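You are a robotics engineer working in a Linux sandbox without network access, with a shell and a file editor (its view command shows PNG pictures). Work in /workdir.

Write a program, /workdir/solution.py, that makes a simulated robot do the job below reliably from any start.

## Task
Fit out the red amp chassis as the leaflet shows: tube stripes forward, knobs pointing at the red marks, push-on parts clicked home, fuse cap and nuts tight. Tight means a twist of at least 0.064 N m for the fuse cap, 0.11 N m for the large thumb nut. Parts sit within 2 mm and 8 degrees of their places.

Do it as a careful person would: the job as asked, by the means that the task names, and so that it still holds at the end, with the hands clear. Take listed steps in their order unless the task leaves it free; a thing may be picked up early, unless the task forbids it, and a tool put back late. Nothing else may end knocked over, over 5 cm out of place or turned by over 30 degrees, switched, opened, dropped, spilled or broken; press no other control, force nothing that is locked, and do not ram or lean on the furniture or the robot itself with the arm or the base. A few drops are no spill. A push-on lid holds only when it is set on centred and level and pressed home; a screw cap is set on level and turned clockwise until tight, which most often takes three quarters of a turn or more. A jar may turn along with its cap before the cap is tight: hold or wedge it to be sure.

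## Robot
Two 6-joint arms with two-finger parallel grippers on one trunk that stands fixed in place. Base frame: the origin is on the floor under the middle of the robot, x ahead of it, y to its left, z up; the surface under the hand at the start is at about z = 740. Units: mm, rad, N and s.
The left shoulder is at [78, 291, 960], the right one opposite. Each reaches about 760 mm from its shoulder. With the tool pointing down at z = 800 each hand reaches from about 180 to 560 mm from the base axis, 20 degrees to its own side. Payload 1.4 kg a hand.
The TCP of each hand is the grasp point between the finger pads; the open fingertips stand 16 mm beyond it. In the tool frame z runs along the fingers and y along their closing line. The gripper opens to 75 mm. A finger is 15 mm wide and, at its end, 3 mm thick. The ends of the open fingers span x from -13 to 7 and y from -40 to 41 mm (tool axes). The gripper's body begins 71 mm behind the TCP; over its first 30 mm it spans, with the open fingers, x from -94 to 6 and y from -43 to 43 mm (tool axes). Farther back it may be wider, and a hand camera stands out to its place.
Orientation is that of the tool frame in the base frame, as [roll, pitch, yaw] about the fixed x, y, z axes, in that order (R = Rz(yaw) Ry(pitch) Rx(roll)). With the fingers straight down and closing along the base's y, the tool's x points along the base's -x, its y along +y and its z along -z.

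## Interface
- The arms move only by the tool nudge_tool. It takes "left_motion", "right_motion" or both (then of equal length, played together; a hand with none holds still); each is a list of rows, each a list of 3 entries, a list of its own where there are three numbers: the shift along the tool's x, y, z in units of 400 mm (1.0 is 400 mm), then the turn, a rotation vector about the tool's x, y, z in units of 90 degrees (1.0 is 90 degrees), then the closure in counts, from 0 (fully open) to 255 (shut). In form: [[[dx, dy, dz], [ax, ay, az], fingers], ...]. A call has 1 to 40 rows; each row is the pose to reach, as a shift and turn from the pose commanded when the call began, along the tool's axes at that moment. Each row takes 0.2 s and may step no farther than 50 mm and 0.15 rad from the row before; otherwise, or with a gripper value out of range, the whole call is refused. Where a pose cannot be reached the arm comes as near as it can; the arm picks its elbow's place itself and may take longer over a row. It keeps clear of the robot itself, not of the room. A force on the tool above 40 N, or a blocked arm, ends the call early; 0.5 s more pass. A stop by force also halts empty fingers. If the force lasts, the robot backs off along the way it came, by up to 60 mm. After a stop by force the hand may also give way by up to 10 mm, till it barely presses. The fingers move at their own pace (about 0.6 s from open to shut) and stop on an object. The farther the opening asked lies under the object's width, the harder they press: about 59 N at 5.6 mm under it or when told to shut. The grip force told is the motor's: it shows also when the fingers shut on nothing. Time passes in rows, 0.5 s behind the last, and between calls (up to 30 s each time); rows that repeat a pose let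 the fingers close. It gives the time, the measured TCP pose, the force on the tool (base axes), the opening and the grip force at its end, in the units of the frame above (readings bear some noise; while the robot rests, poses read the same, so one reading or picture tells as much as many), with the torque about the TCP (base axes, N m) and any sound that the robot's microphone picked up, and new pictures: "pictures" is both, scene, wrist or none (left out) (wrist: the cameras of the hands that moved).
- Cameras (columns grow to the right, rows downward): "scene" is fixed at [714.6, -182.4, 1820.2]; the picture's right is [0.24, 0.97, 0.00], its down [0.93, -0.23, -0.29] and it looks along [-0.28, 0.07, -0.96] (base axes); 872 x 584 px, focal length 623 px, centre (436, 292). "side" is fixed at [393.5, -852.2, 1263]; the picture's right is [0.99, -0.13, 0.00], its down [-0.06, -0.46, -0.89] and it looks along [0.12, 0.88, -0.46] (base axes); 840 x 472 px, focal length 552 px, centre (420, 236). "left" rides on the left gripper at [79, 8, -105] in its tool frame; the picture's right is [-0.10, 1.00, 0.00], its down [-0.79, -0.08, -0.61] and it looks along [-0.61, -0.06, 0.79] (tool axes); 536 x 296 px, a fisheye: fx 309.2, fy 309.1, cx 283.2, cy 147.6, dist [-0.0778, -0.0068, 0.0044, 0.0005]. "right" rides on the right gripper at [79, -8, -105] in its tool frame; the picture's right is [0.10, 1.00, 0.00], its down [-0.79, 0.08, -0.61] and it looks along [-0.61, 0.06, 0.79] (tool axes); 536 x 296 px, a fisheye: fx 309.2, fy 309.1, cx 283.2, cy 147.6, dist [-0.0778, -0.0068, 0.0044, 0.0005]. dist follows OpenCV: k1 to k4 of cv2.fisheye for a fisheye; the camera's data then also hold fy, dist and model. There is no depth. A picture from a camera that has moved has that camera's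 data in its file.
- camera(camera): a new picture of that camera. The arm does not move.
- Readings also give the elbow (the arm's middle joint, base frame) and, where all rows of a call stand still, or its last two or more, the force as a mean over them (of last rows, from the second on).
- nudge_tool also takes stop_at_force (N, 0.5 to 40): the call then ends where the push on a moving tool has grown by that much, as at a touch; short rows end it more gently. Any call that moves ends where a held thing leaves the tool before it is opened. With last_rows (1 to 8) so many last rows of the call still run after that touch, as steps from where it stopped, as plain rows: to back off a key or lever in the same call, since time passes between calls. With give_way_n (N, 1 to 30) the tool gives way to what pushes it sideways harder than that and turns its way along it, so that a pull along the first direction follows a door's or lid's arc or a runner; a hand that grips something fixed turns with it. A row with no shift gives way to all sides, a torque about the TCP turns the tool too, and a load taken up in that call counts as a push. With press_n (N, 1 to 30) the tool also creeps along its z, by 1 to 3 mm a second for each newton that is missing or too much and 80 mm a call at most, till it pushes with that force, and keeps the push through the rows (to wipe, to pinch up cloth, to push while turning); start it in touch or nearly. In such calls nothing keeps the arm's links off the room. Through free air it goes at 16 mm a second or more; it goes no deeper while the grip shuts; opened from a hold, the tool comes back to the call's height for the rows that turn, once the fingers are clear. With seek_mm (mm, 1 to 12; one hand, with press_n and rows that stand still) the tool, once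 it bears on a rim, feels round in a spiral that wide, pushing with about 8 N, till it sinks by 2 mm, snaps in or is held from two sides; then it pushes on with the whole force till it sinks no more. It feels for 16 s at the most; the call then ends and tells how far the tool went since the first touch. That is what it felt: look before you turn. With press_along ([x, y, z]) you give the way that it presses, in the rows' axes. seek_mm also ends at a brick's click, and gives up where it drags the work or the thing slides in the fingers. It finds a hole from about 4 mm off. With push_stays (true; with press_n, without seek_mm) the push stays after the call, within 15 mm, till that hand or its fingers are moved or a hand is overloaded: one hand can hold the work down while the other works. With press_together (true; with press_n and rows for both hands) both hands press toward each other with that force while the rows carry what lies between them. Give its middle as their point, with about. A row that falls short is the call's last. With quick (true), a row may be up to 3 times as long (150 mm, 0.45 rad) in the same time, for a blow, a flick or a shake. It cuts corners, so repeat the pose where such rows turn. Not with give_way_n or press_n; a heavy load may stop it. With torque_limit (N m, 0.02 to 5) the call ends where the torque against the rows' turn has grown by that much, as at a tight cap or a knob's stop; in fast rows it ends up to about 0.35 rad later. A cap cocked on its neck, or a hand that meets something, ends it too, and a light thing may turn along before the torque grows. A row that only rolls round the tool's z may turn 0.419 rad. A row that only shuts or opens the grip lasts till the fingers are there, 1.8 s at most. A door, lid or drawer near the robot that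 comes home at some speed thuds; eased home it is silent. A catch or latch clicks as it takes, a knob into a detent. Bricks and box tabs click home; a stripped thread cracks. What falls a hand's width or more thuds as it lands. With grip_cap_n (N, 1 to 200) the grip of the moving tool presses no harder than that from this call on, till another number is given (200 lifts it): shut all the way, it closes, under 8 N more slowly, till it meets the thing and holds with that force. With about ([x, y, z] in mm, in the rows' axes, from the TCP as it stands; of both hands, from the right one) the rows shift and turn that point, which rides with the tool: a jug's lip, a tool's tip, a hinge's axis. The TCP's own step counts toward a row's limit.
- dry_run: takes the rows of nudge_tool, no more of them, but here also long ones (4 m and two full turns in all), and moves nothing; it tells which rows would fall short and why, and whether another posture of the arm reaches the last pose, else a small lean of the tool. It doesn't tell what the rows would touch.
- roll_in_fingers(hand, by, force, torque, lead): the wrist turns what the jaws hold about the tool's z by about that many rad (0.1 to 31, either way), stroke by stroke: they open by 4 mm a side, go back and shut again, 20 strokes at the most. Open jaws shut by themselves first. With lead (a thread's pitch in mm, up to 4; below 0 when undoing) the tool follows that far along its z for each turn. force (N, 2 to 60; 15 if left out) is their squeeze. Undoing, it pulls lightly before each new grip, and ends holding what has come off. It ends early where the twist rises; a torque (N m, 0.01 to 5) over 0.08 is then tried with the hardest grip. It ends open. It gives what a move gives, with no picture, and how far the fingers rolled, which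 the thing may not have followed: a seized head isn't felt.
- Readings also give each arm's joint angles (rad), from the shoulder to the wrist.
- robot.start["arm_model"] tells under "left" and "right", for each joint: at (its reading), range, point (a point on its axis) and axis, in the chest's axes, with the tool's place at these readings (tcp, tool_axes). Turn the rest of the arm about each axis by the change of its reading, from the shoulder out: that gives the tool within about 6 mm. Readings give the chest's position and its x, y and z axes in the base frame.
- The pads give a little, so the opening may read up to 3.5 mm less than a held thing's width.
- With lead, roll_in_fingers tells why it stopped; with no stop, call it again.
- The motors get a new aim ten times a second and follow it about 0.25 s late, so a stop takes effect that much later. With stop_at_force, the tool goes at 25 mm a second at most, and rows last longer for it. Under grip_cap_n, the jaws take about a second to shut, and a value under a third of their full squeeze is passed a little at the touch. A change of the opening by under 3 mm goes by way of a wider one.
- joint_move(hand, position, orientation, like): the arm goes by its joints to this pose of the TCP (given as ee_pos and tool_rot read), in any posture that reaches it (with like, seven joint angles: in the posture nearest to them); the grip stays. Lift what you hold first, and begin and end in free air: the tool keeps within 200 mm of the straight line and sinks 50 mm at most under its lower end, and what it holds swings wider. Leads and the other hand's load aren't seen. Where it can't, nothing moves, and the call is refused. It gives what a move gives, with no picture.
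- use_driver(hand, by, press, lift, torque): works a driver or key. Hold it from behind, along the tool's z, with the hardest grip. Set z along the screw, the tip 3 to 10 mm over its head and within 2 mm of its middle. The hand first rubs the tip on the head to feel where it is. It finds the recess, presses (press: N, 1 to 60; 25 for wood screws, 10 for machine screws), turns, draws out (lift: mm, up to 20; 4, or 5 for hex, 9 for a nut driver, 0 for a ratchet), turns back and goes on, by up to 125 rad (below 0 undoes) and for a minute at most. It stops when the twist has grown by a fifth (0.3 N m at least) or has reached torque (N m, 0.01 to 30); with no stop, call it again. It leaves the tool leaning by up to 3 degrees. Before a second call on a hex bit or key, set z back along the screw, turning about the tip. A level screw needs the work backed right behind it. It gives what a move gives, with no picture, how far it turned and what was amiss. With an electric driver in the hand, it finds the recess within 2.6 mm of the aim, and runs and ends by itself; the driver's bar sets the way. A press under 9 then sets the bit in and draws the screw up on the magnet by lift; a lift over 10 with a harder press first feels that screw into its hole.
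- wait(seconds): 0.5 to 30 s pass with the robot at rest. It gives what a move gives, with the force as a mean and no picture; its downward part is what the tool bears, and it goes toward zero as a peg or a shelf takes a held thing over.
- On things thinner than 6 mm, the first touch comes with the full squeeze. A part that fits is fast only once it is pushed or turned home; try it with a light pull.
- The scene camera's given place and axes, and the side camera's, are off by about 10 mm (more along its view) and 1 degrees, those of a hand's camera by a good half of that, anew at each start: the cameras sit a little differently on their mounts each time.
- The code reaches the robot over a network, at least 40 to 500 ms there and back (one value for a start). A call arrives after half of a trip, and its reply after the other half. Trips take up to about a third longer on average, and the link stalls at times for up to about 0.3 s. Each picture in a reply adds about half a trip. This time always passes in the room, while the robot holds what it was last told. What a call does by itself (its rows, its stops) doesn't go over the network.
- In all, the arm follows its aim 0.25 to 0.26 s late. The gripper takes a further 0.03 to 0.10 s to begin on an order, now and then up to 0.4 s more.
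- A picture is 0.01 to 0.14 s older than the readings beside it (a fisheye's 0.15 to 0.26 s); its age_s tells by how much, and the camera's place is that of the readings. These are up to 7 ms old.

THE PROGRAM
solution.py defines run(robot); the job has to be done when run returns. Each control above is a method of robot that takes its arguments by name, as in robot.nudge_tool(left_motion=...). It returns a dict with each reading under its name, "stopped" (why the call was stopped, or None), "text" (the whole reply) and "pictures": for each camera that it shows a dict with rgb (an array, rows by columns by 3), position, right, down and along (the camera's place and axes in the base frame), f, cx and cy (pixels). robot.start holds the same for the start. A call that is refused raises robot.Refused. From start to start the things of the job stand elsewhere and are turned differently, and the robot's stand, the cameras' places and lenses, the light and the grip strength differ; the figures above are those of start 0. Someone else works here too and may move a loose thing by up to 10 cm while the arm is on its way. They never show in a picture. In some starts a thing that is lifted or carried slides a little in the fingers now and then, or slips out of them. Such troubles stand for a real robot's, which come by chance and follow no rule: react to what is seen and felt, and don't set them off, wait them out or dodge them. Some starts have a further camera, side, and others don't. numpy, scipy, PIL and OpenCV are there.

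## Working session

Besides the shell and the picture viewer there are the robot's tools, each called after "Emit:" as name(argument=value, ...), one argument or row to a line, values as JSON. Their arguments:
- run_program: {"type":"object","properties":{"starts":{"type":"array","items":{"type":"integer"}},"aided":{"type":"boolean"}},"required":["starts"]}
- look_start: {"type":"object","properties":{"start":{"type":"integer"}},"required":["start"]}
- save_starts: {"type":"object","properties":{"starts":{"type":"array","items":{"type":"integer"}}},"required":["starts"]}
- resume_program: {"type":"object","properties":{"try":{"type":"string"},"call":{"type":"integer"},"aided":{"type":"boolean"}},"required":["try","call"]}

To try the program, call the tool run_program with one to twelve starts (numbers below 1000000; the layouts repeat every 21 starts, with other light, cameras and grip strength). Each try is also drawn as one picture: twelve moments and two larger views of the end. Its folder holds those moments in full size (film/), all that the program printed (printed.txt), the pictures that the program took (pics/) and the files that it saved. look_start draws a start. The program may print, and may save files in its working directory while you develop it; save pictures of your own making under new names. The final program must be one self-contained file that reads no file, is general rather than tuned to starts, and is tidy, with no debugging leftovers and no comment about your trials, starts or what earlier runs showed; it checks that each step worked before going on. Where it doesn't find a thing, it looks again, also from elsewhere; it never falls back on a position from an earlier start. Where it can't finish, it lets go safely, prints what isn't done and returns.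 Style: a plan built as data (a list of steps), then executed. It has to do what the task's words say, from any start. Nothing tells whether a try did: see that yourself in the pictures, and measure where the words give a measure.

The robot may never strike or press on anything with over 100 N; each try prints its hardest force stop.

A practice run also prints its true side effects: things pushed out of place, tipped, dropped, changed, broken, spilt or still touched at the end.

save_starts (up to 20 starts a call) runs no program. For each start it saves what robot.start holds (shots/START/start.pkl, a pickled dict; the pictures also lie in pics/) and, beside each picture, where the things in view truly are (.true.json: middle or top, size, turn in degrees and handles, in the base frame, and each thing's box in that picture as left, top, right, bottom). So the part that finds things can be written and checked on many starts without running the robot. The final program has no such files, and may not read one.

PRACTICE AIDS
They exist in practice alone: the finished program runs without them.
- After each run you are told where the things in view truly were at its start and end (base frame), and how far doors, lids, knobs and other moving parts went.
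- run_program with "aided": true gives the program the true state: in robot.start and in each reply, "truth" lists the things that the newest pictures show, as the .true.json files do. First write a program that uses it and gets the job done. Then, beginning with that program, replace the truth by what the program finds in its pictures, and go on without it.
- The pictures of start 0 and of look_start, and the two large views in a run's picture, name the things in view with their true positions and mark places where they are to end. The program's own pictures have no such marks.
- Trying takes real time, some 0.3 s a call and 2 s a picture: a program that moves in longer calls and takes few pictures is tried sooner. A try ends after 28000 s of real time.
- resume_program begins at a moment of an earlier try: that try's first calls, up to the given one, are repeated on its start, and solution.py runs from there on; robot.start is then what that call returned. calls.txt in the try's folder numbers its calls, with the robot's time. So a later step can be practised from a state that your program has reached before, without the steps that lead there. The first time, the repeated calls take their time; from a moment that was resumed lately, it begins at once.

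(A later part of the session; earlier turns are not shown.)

View /workdir/v/a.png

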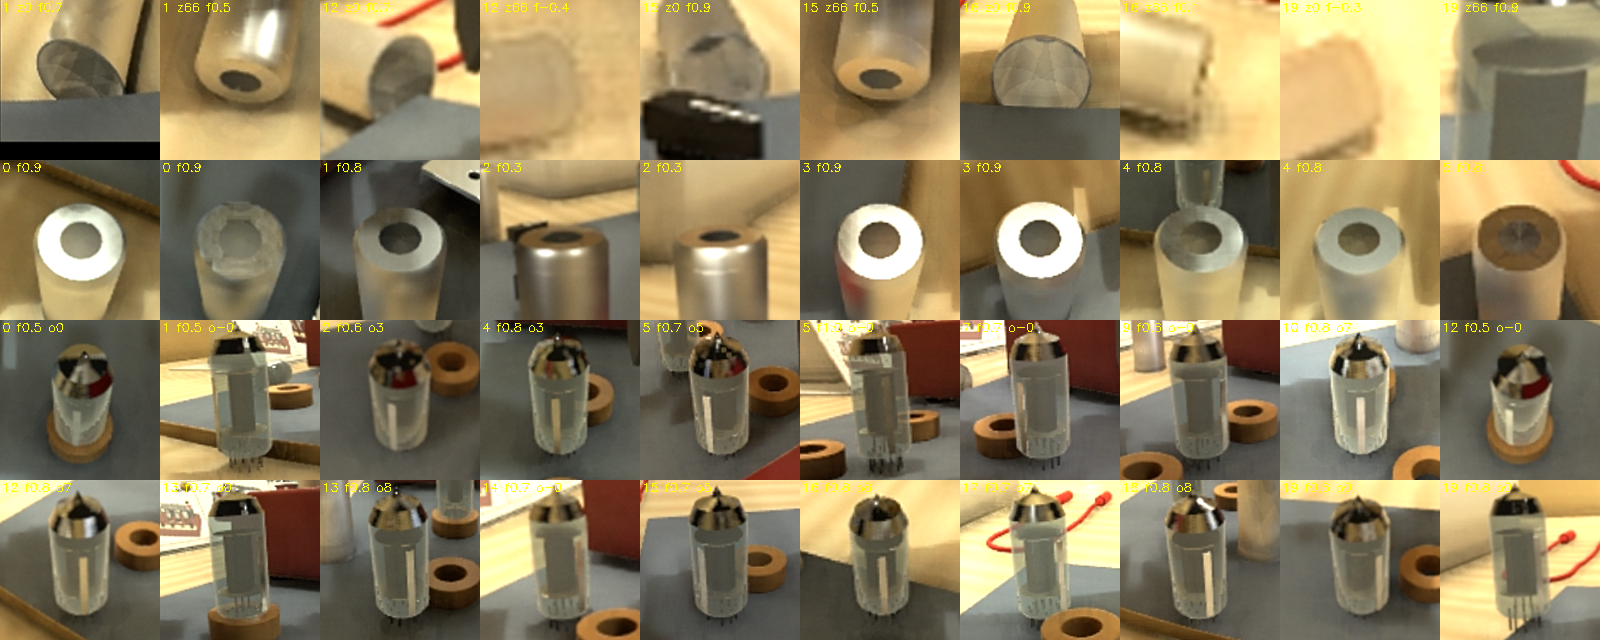

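```bash
cd /workdir; wc -l src/*.py; cat tools/build.py
```

```text
  174 src/p1_geometry.py
  233 src/p2_pictures.py
  268 src/p3_shapes.py
  143 src/p4_world.py
  221 src/p5_arm.py
  177 src/p6_planning.py
  301 src/p7_finding.py
  166 src/p8_looking.py
 1683 total
"""build.py [extra.py]: concatenate src/p*.py (+ an experiment) into solution.py"""
import glob,sys
parts=[open(f).read().rstrip('\n') for f in sorted(glob.glob('/workdir/src/p*.py'))]
open('/workdir/dev/core.py','w').write('\n\n\n'.join(parts)+'\n')
parts+=[open(f).read().rstrip('\n') for f in sys.argv[1:]]
open('/workdir/solution.py','w').write('\n\n\n'.join(parts)+'\n')
```

```bash
cd /workdir; cat src/p1_geometry.py src/p3_shapes.py
```

```text
"""Fit out the amp chassis as its leaflet shows.

The world frame is that of the grey board (x away from the robot, y to its left, z as in the
base frame). Every part has its origin under its middle, z along its axis and, when it is
fitted, the axes of the chassis. Units are mm, rad and N.
"""
import copy
import re
from dataclasses import dataclass, field

import cv2
import numpy as np
from scipy.ndimage import gaussian_filter
from scipy.optimize import least_squares
from scipy.spatial.transform import Rotation

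DEG = np.pi / 180
X, Y, Z = 0, 1, 2


class Trouble(Exception):
    """A step did not work and may be tried again."""


class Blocked(Trouble):
    """There is no clear way for the arm."""


class Slipped(Trouble):
    """The held part has left the fingers."""


# ---------------------------------------------------------------- poses and kinematics

def turn(axis, angle):
    """Rotation(s) about a coordinate axis, as 4 x 4 matrices."""
    angle = np.asarray(angle, float)
    i, j = (axis + 1) % 3, (axis + 2) % 3
    pose = np.zeros(angle.shape + (4, 4))
    pose[..., axis, axis] = pose[..., 3, 3] = 1
    pose[..., i, i] = pose[..., j, j] = np.cos(angle)
    pose[..., j, i] = np.sin(angle)
    pose[..., i, j] = -pose[..., j, i]
    return pose


def shift(x=0, y=0, z=0):
    """Translation(s), as 4 x 4 matrices."""
    x, y, z = np.broadcast_arrays(x, y, z)
    pose = np.zeros(x.shape + (4, 4)) + np.eye(4)
    pose[..., 0, 3], pose[..., 1, 3], pose[..., 2, 3] = x, y, z
    return pose


def twist(vector):
    """The pose(s) of a rotation vector followed by a translation."""
    vector = np.asarray(vector, float)
    pose = shift(vector[..., 3], vector[..., 4], vector[..., 5])
    turns = Rotation.from_rotvec(vector[..., :3].reshape(-1, 3)).as_matrix()
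    pose[..., :3, :3] = turns.reshape(vector.shape[:-1] + (3, 3))
    return pose


def untwist(pose):
    return np.concatenate([Rotation.from_matrix(pose[..., :3, :3]).as_rotvec(), pose[..., :3, 3]], -1)


def inverse(pose):
    result = np.zeros_like(pose)
    result[..., :3, :3] = np.swapaxes(pose[..., :3, :3], -1, -2)
    result[..., :3, 3:] = -result[..., :3, :3] @ pose[..., :3, 3:]
    result[..., 3, 3] = 1
    return result


def carry(pose, points):
    """Points (n x 3) moved by one pose, or by each of several."""
    return np.asarray(points, float) @ np.swapaxes(pose[..., :3, :3], -1, -2) + pose[..., None, :3, 3]


def framed(axes, place):
    """The pose with the nearest true rotation to these axes (columns)."""
    left, _, right = np.linalg.svd(np.asarray(axes, float))
    pose = shift(*place)
    pose[:3, :3] = left @ right
    return pose


def about(pose, motion):
    """A motion given in the frame of pose, as a motion of the world."""
    return pose @ motion @ inverse(pose)


def length(vectors):
    return np.linalg.norm(vectors, axis=-1)


def unit(vectors):
    return vectors / (length(vectors)[..., None] + 1e-12)


def wrapped(angle):
    return (angle + np.pi) % (2 * np.pi) - np.pi


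def heading(pose, axis=X):
    return np.arctan2(pose[..., 1, axis], pose[..., 0, axis])


def spread(turn_xyz, shift_xyz):
    """A pose covariance from deviations in degrees and in mm."""
    return np.diag(np.r_[np.broadcast_to(turn_xyz, 3) * DEG, np.broadcast_to(shift_xyz, 3)] ** 2)


SIDE = {"left": 1, "right": -1}
SHOULDER = {hand: np.array([60., 300 * side, 960]) for hand, side in SIDE.items()}
LINKS = [(Z, (0, 0, 0)), (Y, (20, 0, 0)), (Y, (0, 0, 264)), (Y, (-60, 0, 245)), (X, (0, 0, 73.8)), (Z, (0, 0, 0))]
FLANGE = np.array([44, 0, 166.6])
LOWEST = np.array([-2.5, -1.5, 0.04, -1.535, -1.535, -2.059])
HIGHEST = np.array([2.5, 2.05, 3.0, 1.535, 1.535, 2.059])
STRAIGHT_ELBOW = np.arctan2(60, 245)
STIFFNESS = np.array([80, 80, 80, 10, 10, 10]) * 1000.
GIVE = np.array([0, .09, .1, .38, .79, 0]) * DEG / 100
DOWN = np.diag([-1., 1, -1, 1])


def joint_frames(q):
    frames, pose = [], np.eye(4)
    for k, (axis, place) in enumerate(LINKS):
        pose = pose @ shift(*place) @ turn(axis, q[..., k])
        frames.append(pose)
    return frames


def forward(q):
    """The tool's pose(s) from the shoulder."""
    return joint_frames(np.asarray(q, float))[-1] @ shift(*FLANGE)


def backward(pose):
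    """The joint angles for tool pose(s) from the shoulder; out of reach, the elbow is straight."""
    wrist = pose[..., :3, 3] - pose[..., :3, :3] @ FLANGE
    swing = np.arctan2(wrist[..., 1], wrist[..., 0])
    axes = turn(Z, -swing) @ pose
    pitch = np.arctan2(axes[..., 0, 2], axes[..., 2, 2]) % (2 * np.pi)
    out = np.hypot(wrist[..., 0], wrist[..., 1]) - 20 - 73.8 * np.sin(pitch)
    up = wrist[..., 2] - 73.8 * np.cos(pitch)
    forearm = np.hypot(245, 60)
    bend = np.arccos(np.clip((out ** 2 + up ** 2 - 264 ** 2 - forearm ** 2) / (2 * 264 * forearm), -1, 1))
    lean = np.arctan2(out, up) - np.arctan2(forearm * np.sin(bend), 264 + forearm * np.cos(bend))
    elbow = bend + STRAIGHT_ELBOW
    return np.stack([swing, lean, elbow, pitch - lean - elbow, np.arcsin(np.clip(-axes[..., 1, 2], -1, 1)),
                     np.arctan2(axes[..., 1, 0], axes[..., 1, 1])], -1)


def leeway(q):
    """How far the joints are from their limits and the elbow from being straight."""
    return np.minimum(np.minimum(q - LOWEST, HIGHEST - q).min(-1), (q[..., 2] - STRAIGHT_ELBOW - .1) / 3)


def joint_torques(q, point, force):
    """The joint torques that press with a force at a point, both from the shoulder."""
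    return np.stack([(np.cross(point - frame[..., :3, 3], force) * frame[..., :3, axis]).sum(-1)
                     for frame, (axis, _) in zip(joint_frames(q), LINKS)], -1)


def sag(q):
    """How far the hand's weight bends each joint beyond its reading."""
    return GIVE * joint_torques(q, carry(joint_frames(q)[-1], [(0, 0, 70)])[..., 0, :], (0, 0, -1))


def pointing(place, yaw, pitch):
    """The tool pose(s) at a place, with the fingers swung forward from straight down."""
    return shift(*place) @ turn(Z, yaw) @ turn(Y, -np.asarray(pitch)) @ DOWN
# ---------------------------------------------------------------- shapes

TABLE, BOARD, DECK = 740., 749., 806.
TUBE_ROW, PANEL_ROW = -10.2, -68.3
NOVAL_TOP, OCTAL_TOP = 817.7, 820.9
NOVALS, OCTALS, SHAFTS, POSTS = (138., 90.), (8., -46., -103.), (110., 50., -10.), (50., -152.)
LAMP, FUSE_HOLDER = -75., -135.
BIG_RINGS, SMALL_RINGS = [(50, -235), (50, -310), (-25, -310)], [(30, 300), (30, 235)]
FUSE_STAND, JEWEL_RING, NUT_PINS = (-25, -235), (-100, -300), [(-160, -200), (-160, -260)]


def box(x0, x1, y0, y1, z0, z1):
    """A solid: its middle, its half sizes along x and y, a radius added to those, its half height."""
    return [(x0 + x1) / 2, (y0 + y1) / 2, (z0 + z1) / 2, abs(x1 - x0) / 2, abs(y1 - y0) / 2, 0, (z1 - z0) / 2]


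def post(x, y, radius, z0, z1):
    return [x, y, (z0 + z1) / 2, 0, 0, radius, (z1 - z0) / 2]


@dataclass(eq=False)
class Fixture:
    """A shape whose edges are the same from every side."""
    samples: np.ndarray
    solids: list

    def outline(self, eye):
        return self.samples


def chassis_shape():
    parts = [straight((x, -160, DECK), (x, 160, DECK), (way, 0, 0), "cream", "red") for x, way in ((-94.3, 1), (-41.6, -1))]
    parts += [straight((-90, side * 165.2, DECK), (-46, side * 165.2, DECK), (0, -side, 0), "cream", "red", 4) for side in (1, -1)]
    parts += [circle((TUBE_ROW, y, OCTAL_TOP), 16.8, "white", "shade") for y in OCTALS[:2]]
    parts += [circle((TUBE_ROW, y, NOVAL_TOP), 11.85, "white", "shade") for y in NOVALS]
    for y in OCTALS:
        parts.append(np.delete(circle((TUBE_ROW, y, OCTAL_TOP), 3.6, "black", "white", 8), 4, 0))
        parts += [edges((TUBE_ROW, y, OCTAL_TOP) + 8.73 * spokes(8, np.pi / 8), np.eye(3)[k], np.eye(3)[1 - k], "ink", "white", 1.2)
                  for k in (0, 1)]
    for y in OCTALS + NOVALS:
        parts.append(straight((-29.4, y, DECK), (-35.4, y, DECK), (0, 1, 0), "white", "red", 2, 1.6))
        parts.append(edges((-37.7 if y in OCTALS else -34.8, y, DECK), (0, 1, 0), (1, 0, 0), "white", "red"))
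    for y in SHAFTS:
        out = turn(Z, np.r_[-5:0, 1:6] * 26.8 * DEG)[:, :3, X]
        parts.append(edges((PANEL_ROW, y, DECK) + 20 * out, out, np.cross([0, 0, 1], out), "ink", "cream", .4))
        parts += [straight((-42.9, y + side * 3.6, DECK), (-47.3, y + side * 1.1, DECK), (0, -side, 0), "mark", "cream", 2.5)
                  for side in (1, -1)]
    solids = [box(-95, 95, -170, 170, BOARD, DECK), box(36, 90, -147, -53, DECK, 872), box(40, 86, -38, 32, DECK, 858),
              post(66, 100, 18, DECK, 855), post(PANEL_ROW, LAMP, 8.5, DECK, 814.5),
              post(PANEL_ROW, FUSE_HOLDER, 9, DECK, 817), post(PANEL_ROW, FUSE_HOLDER, 6, DECK, 824)]
    solids += [post(TUBE_ROW, y, 17, DECK, OCTAL_TOP) for y in OCTALS] + [post(TUBE_ROW, y, 12, DECK, NOVAL_TOP) for y in NOVALS]
    solids += [post(PANEL_ROW, y, 3, DECK, 820) for y in SHAFTS]
    solids += [post(TUBE_ROW, y, radius, DECK, top) for y in POSTS for radius, top in ((5, 920), (2.5, 933))]
    return Fixture(np.vstack(parts), solids)


def board_shape():
    parts = [straight((x, -355, BOARD), (x, 355, BOARD), (way, 0, 0), "board", "wood", 15) for x, way in ((-210, 1), (110, -1))]
    parts += [straight((-205, side * 360, BOARD), (105, side * 360, BOARD), (0, -side, 0), "board", "wood", 12) for side in (1, -1)]
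    solids = [box(15, 290, -700, -470, TABLE, 850), box(15, 290, 490, 720, TABLE, 850),
              post(*FUSE_STAND, 8.5, BOARD, 761), post(*JEWEL_RING, 9, BOARD, 758)]
    solids += [post(*place, 2.5, BOARD, 754) for place in NUT_PINS]
    solids += [box(-197, -137, side * 51, side * 60, BOARD, 761) for side in (1, -1)]
    for places, outer, inner, top in ((BIG_RINGS, 18.9, 10, 765.9), (SMALL_RINGS, 13.8, 6.7, 759.6)):
        for place in places:
            parts += [circle((*place, top), inner, "hole", "ring", 12), circle((*place, top), outer, "ring", "bark", 12)]
            solids.append(post(*place, outer, BOARD, top))
    return Fixture(np.vstack(parts), solids)


def easel_shape():
    """The leaflet on its stand, with the origin under the middle of its lower edge."""
    lean = shift(z=TABLE + 2) @ turn(Y, 29.5 * DEG)
    parts = []
    for corners, inside, outside, step in (([(208, 298), (208, 0), (-208, 0), (-208, 298)], "paper", "wood", 30),
                                           ([(-184, 36), (-184, 83), (-62, 83), (-62, 36)], "red", "paper", 12),
                                           ([(62, 70), (88, 38), (-22, 17), (-42, 58)], "red", "paper", 12),
                                           ([(184, 236), (192, 218), (112, 197), (102, 222)], "red", "paper", 12)):
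        corners = carry(lean, [(0, y, up) for y, up in corners])
        parts += [straight(start, end, np.cross(unit(end - start), lean[:3, X]), inside, outside, step)
                  for start, end in zip(corners, corners[1:])]
    solids = [box(up * np.tan(29.5 * DEG) - 4, 190, -214, 214, TABLE + up, TABLE + up + 22) for up in range(0, 260, 22)]
    return Fixture(np.vstack(parts), solids)


# Mean and deviation of brightness against the floor, of redness and of yellowness, all as logarithms.
MATERIALS = dict(black=((-1.15, .08, .1), (.33, .07, .1)), glass=((-.15, .06, .145), (.22, .04, .055)),
                 silver=((0, .13, .18), (.28, .06, .1)), brown=((-.6, .47, .45), (.25, .1, .12)),
                 green=((-.28, -.65, .65), (.25, .3, .18)), brass=((-.1, .25, .82), (.5, .08, .22)),
                 white=((.25, .08, .13), (.3, .05, .08)), moss=((-.5, -.24, .29), (.25, .08, .08)))
TELLING = dict(green=3.5, line=4)
EDGE = -1


def patches(points, normal, area, material):
    """Features that are pieces of a surface: place, normal, area, material."""
    points = np.atleast_2d(points)
    return np.column_stack([points, np.broadcast_to(normal, points.shape), np.full(len(points), area * TELLING.get(material, 1)),
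                            np.full(len(points), [*MATERIALS, "line"].index(material))])


def creases(corners, step):
    """Features along a line through corners: place, tangent, length, EDGE."""
    pieces = []
    for start, end in zip(corners, corners[1:]):
        samples = straight(start, end, 0, step=step)
        pieces += [(*row[:6], length(np.subtract(end, start)) / len(samples), EDGE) for row in samples]
    return np.array(pieces)


@dataclass(eq=False)
class Kind:
    """A kind of part: a turned profile and perhaps a straight-sided block."""
    name: str
    profile: list             # from the bottom: z, radius, material from there on
    rims: list                # z and radius of the circles that show as edges
    grips: list               # between which heights it may be held, its width there, at which spins (None: any)
    tilts: tuple              # the tilts at which it comes to rest; the second is the one to lay it down at
    depths: tuple             # how far beyond the TCP it may be held
    asides: tuple = (0,)      # how far from its axis it may be held
    block: tuple = None       # corners (anticlockwise), bottom, top, material
    lines: tuple = ()         # marks on the block's top: start, end, width, colour
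    holes: tuple = ()         # in the block's top: y, radius
    stripe: tuple = None      # between which heights it runs, and at which radius
    rolls: dict = field(default_factory=dict)    # at which spins it rests at a tilt, if that matters
    holders: tuple = ([(9e3, 0)], 0, 0)    # their places, within which distance they hold it, how high over the board
    toppled: float = .95      # how much evidence for any pose but the upright one counts
    squeeze: float = 45

    def __post_init__(self):
        self.levels, self.radii = np.array([entry[:2] for entry in self.profile], float).T
        self.height, self.radius = self.levels[-1], self.radii.max()
        self.middle = np.array([0, 0, self.height / 2])
        self.keyed = bool(self.stripe or self.block)
        self.bore = np.interp(np.arange(-1, self.height + 1, .5) + .25, self.levels, self.radii, 0, 0).astype(np.float32)
        step = max(self.height / 24, 2)
        self.solids, wall, fixed = [], [], []
        for (z0, r0, material), (z1, r1, _) in zip(self.profile, self.profile[1:]):
            span = np.hypot(z1 - z0, r1 - r0)
            if z1 > z0 and r0 + r1:
                self.solids.append(post(0, 0, max(r0, r1), z0, z1))
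                count = int(span / step) + 1
                wall += [(z0 + t * (z1 - z0), r0 + t * (r1 - r0), (z1 - z0) / span, (r0 - r1) / span, span / count)
                         for t in (np.arange(count) + .5) / count if material != "pins"]
            if material in MATERIALS:
                count = int(span / step / 2) + 1
                for k, t in enumerate((np.arange(count) + .5) / count):
                    z, r = z0 + t * (z1 - z0), r0 + t * (r1 - r0)
                    out = spokes(int(np.pi * r / step) + 1, k)
                    fixed.append(patches(r * out + (0, 0, z), (out * (z1 - z0) + (0, 0, r0 - r1)) / span,
                                         2 * np.pi * r * span / count / len(out), material))
        for z, r in self.rims:
            rim = circle((0, 0, z), r, count=max(int(2 * np.pi * r / step), 10))
            fixed.append(np.c_[rim[:, :6], np.tile((2 * np.pi * r / len(rim), EDGE), (len(rim), 1))])
        self.wall = np.array(wall, np.float32).reshape(-1, 5)
        self.shoulders = np.zeros((0, 14), np.float32)
        for (z0, r0, _), (z, r, _), (z1, r1, _) in zip(self.profile, self.profile[1:], self.profile[2:]):
            if z0 < z < z1 and r0 > r > r1:
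                rim = circle((0, 0, z), r, count=max(int(2 * np.pi * r / step), 10))
                normals = [-rim[:, INWARD] * rise + (0, 0, fall) for rise, fall in ((z - z0, r0 - r), (z1 - z, r - r1))]
                rim = np.column_stack([rim[:, :6], np.tile((2 * np.pi * r / len(rim), EDGE), (len(rim), 1)), *normals])
                self.shoulders = np.vstack([self.shoulders, rim]).astype(np.float32)
        rings = {*zip(self.levels, self.radii), *map(tuple, self.wall[::2, :2])}
        self.hull = np.vstack([r * spokes(12 if r else 1) + (0, 0, z) for z, r in rings])
        self.marks = np.zeros((0, 13))
        self.fixed = np.vstack(fixed + (self.add_block() if self.block else [])).astype(np.float32)
        self.extent = np.ptp(self.hull, axis=0).max()
        self.materials = np.intersect1d(self.fixed[:, 7], range(len(MATERIALS))).astype(int)

    def add_block(self):
        corners, bottom, top, material = self.block
        ring = np.array(corners + corners[:1], float)
        step = max(np.ptp(ring, axis=0).max() / 40, 2.5)
        self.faces = unit(np.diff(ring, axis=0)[:, ::-1] * (1, -1))
        self.faces = np.c_[self.faces, (self.faces * ring[1:]).sum(1)].astype(np.float32)
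        self.solids.append(box(ring[:, X].min(), ring[:, X].max(), ring[:, Y].min(), ring[:, Y].max(), bottom, top))
        rings = [np.c_[ring, np.full(len(ring), z)] for z in (bottom, top)]
        self.hull = np.vstack([self.hull, *rings])
        features = [creases(line, step) for line in [*rings, *zip(rings[0][1:], rings[1][1:])]]
        for face, start, end in zip(self.faces, ring, ring[1:]):
            middles = straight((*start, (bottom + top) / 2), (*end, (bottom + top) / 2), 0, step=2 * step)[:, POINT]
            area = length(end - start) * (top - bottom) / len(middles)
            features += [patches(middles, (*face[:2], 0), area, material)] if material else []
        marks = [circle((0, y, top), radius, "black", "white", 8) for y, radius in self.holes]
        if self.holes:
            face = grid(np.linspace(-20, 20, 5), np.linspace(-110, 110, 23), [top])
            face = face[(np.abs(face[:, X]) > 17) | ((np.abs(face[:, Y]) > 85) & (face[:, X] != 0))]
            features += [patches(face[k::2], (0, 0, 1), 70, shine) for k, shine in enumerate(("white", "silver"))]
        for start, end, width, colour in self.lines:
            start, end = np.array((*start, top)), np.array((*end, top))
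            marks.append(straight(start, end, np.cross((0, 0, 1), unit(end - start)), colour,
                                  "black" if colour == "white" else "white", 1.5 * step, width))
            features += [] if self.holes else [patches(straight(start, end, 0, step=2)[:, POINT], (0, 0, 1), 8, "line")]
        self.marks = np.vstack([self.marks, *marks])
        return features

    def contains(self, x, y, z):
        """Which points lie clearly inside."""
        inside = np.hypot(x, y) < self.bore[np.clip(2 * z + 2, 0, len(self.bore) - 1).astype(int)] - .6
        if self.block:
            within = (z > self.block[1] + .3) & (z < self.block[2] - .3)
            for face in self.faces:
                within &= x * face[0] + y * face[1] < face[2] - .4
            inside |= within
        return inside

    def features(self, eyes):
        """What each eye sees of it: places, directions, sizes across the line of sight, materials."""
        eyes = eyes.astype(np.float32)[:, None]
        z, r, out, up, span = np.tile(self.wall, (2, 1)).T
        grazing = (r - up * (eyes[..., Z] - z) / out) / (length(eyes[..., :2]) + 1e-3)
        sides = np.repeat(np.float32([1, -1]), len(self.wall))
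        angle = np.arctan2(eyes[..., Y], eyes[..., X]) + sides * np.arccos(np.clip(grazing, -1, 1))
        cos, sin = np.cos(angle), np.sin(angle)
        contour = np.stack(np.broadcast_arrays(r * cos, r * sin, z, -up * cos, -up * sin, out, span * (np.abs(grazing) < 1),
                                               np.float32(EDGE)), -1)
        shoulders, views = np.tile(self.shoulders[:, :8], (len(eyes), 1, 1)), eyes - self.shoulders[:, POINT]
        shoulders[..., 6] *= (views * self.shoulders[:, 8:11]).sum(-1) * (views * self.shoulders[:, 11:]).sum(-1) < 0
        features = np.concatenate([contour, shoulders, np.broadcast_to(self.fixed, (len(eyes),) + self.fixed.shape)], 1)
        points, directions, materials = features[..., :3], features[..., 3:6], features[0, :, 7].astype(int)
        views = unit(eyes - points)
        facing = np.einsum("...k,...k", views, directions)
        sizes = features[..., 6] * np.where(materials == EDGE, np.sqrt(np.maximum(1 - facing ** 2, 0)), np.maximum(facing - .15, 0))
        for distance in (2.5, 7, 14, 25):
            sizes *= ~self.contains(*np.moveaxis(points + distance * views, -1, 0))
        return points, directions, sizes, materials

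    def outline(self, eye):
        points, directions, sizes, materials = self.features(eye[None])
        chosen = (materials == EDGE) & (sizes[0] > .7)
        points, tangents = points[0, chosen], directions[0, chosen]
        samples = edges(points, tangents, unit(np.cross(tangents, eye - points)))
        return np.vstack([samples, self.marks]) if eye[Z] > self.height + 10 else samples


OCTAL_PINS = [(0, 0, "pins"), (0, 9.5, "pins")]
PREAMP = Kind("preamp tube", [(0, 0, "pins"), (0, 6, "pins"), (7, 6, "glass"), (7, 9.5, "glass"), (9, 10.5, "glass"),
                              (44, 10.5, None), (49, 8.5, None), (53, 3, "pins"), (56, 0, None)],
              [(7.5, 10), (43, 10.5)], [((12, 44), 21, None)], (0, 90, 72), (2, 9), stripe=(14, 40, 10.6), holders=(SMALL_RINGS, 7, 3.2))
POWER = Kind("power tube", OCTAL_PINS + [(14.5, 9.5, "black"), (14.5, 16, "black"), (35, 16, None), (35, 14.3, "glass"), (72, 14.3, None),
                                         (79, 12, None), (84, 6, None), (85, 0, None)],
             [(14.5, 16), (35, 15.5), (71, 14.3)], [((37, 72), 28.6, None)], (0, 92, 74, 102), (-4, 5), stripe=(16, 33, 16.2), holders=(BIG_RINGS, 8, 2.4))
RECTIFIER = Kind("rectifier", OCTAL_PINS + [(14.5, 9.5, "brown"), (14.5, 16, "brown"), (35.5, 16, None), (35.5, 14.3, "glass"), (50, 17.3, "glass"),
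                                            (61, 19.3, "glass"), (68, 19.5, "glass"), (77, 17.5, "glass"), (88, 12.8, None),
                                            (97, 12.8, None), (103, 8, None), (105, 0, None)],
                 [(14.5, 16), (35.5, 15.5)], [((56, 74), 38.5, None)], (0, 87, 77, 100), (-8, 3), stripe=(16, 34, 16.2), holders=(BIG_RINGS, 8, 2.4))
SHIELD = Kind("shield", [(0, 0, None), (0, 13.5, "silver"), (66, 13.5, None), (66, 0, None)],
              [(0, 13.3), (66, 13.2), (66, 6)], [((24, 66), 27, None)], (0, 90), (-2, 7))
KNOB = Kind("knob", [(0, 0, "black"), (0, 10.5, "black"), (9, 10.5, "black"), (10.5, 7, None), (10.5, 0, None), (20, 0, None)],
            [(0, 10.5)], [((3, 10), 21, (345, 0, 15, 165, 180, 195)), ((11, 20), 30, (90, 270))], (0, 100, 29, 180), (7, 10, 13),
            block=([(-13, -5.5), (2, -5.5), (17, -1.3), (17, 1.3), (2, 5.5), (-13, 5.5)], 11, 20, "black"),
            lines=[((0, 0), (16, 0), 1.8, "white")], rolls={100: (-110, -70, 70, 110, 180), 29: (0,)}, toppled=.85)
FUSE = Kind("fuse", [(0, 0, None), (0, 3.1, None), (6.5, 3.1, "white"), (25.5, 3.1, None), (32, 3.1, None), (32, 0, None)],
            [(0, 3.1), (32, 3.1)], [((20, 32), 6.2, None)], (0, 90), (8, 11, 14), holders=([FUSE_STAND], 0, 0))
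JEWEL = Kind("jewel", [(0, 0, None), (0, 3.5, None), (7, 3.5, None), (7, 8.5, None), (14, 8.5, None), (14, 7, "green"),
                       (17.5, 4.8, "green"), (19, 0, None)],
             [(0, 3.5), (7, 8.5), (14, 8.5), (14, 7)], [((7, 14), 17, None)], (0, 90, 49, 137, 180), (7, 10, 12), toppled=.85)
CAP = Kind("fuse cap", [(0, 0, "black"), (0, 9.3, "black"), (23, 9.3, None), (23, 0, None)],
           [(0, 9.3), (23, 9.2)], [((6, 23), 18.6, None)], (0, 90), (4, 9), toppled=.7)
NUT = Kind("thumb nut", [(0, 0, "brass"), (0, 5.5, "brass"), (4, 5.5, "brass"), (4, 10, "brass"), (11, 10, "brass"),
                         (11, 3, None), (11, 0, None)],
           [(4, 10), (11, 9.8), (11, 2.5)], [((4, 11), 20, None)], (0, 90, 35, 180), (10, 11, 12), toppled=.65)
GUARD = Kind("guard", [(0, 0, None), (11, 0, None)], [], [((0, 11), 48, (90, 270))], (0,), (8, 11), (-85, -40, 0, 40, 85),
             block=([(-24, -114), (24, -114), (24, 114), (-24, 114)], 0, 11, None), holes=[(-101, 3), (101, 3)],
             lines=[((-15, y), (15, y), 3.6, "black") for y in range(-77, 78, 11)], holders=([(-167, 0)], 45, 12), squeeze=60)
BALL = [(35 - 25.5 * np.cos(angle), 25.5 * np.sin(angle), "moss") for angle in np.arange(60, 181, 20) * DEG]
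DISH = Kind("dish", [(0, 0, None), (22, 0, None)] + BALL, [], [], (0,), (),
            block=([(-32, -32), (32, -32), (32, 32), (-32, 32)], 0, 23, None))
```

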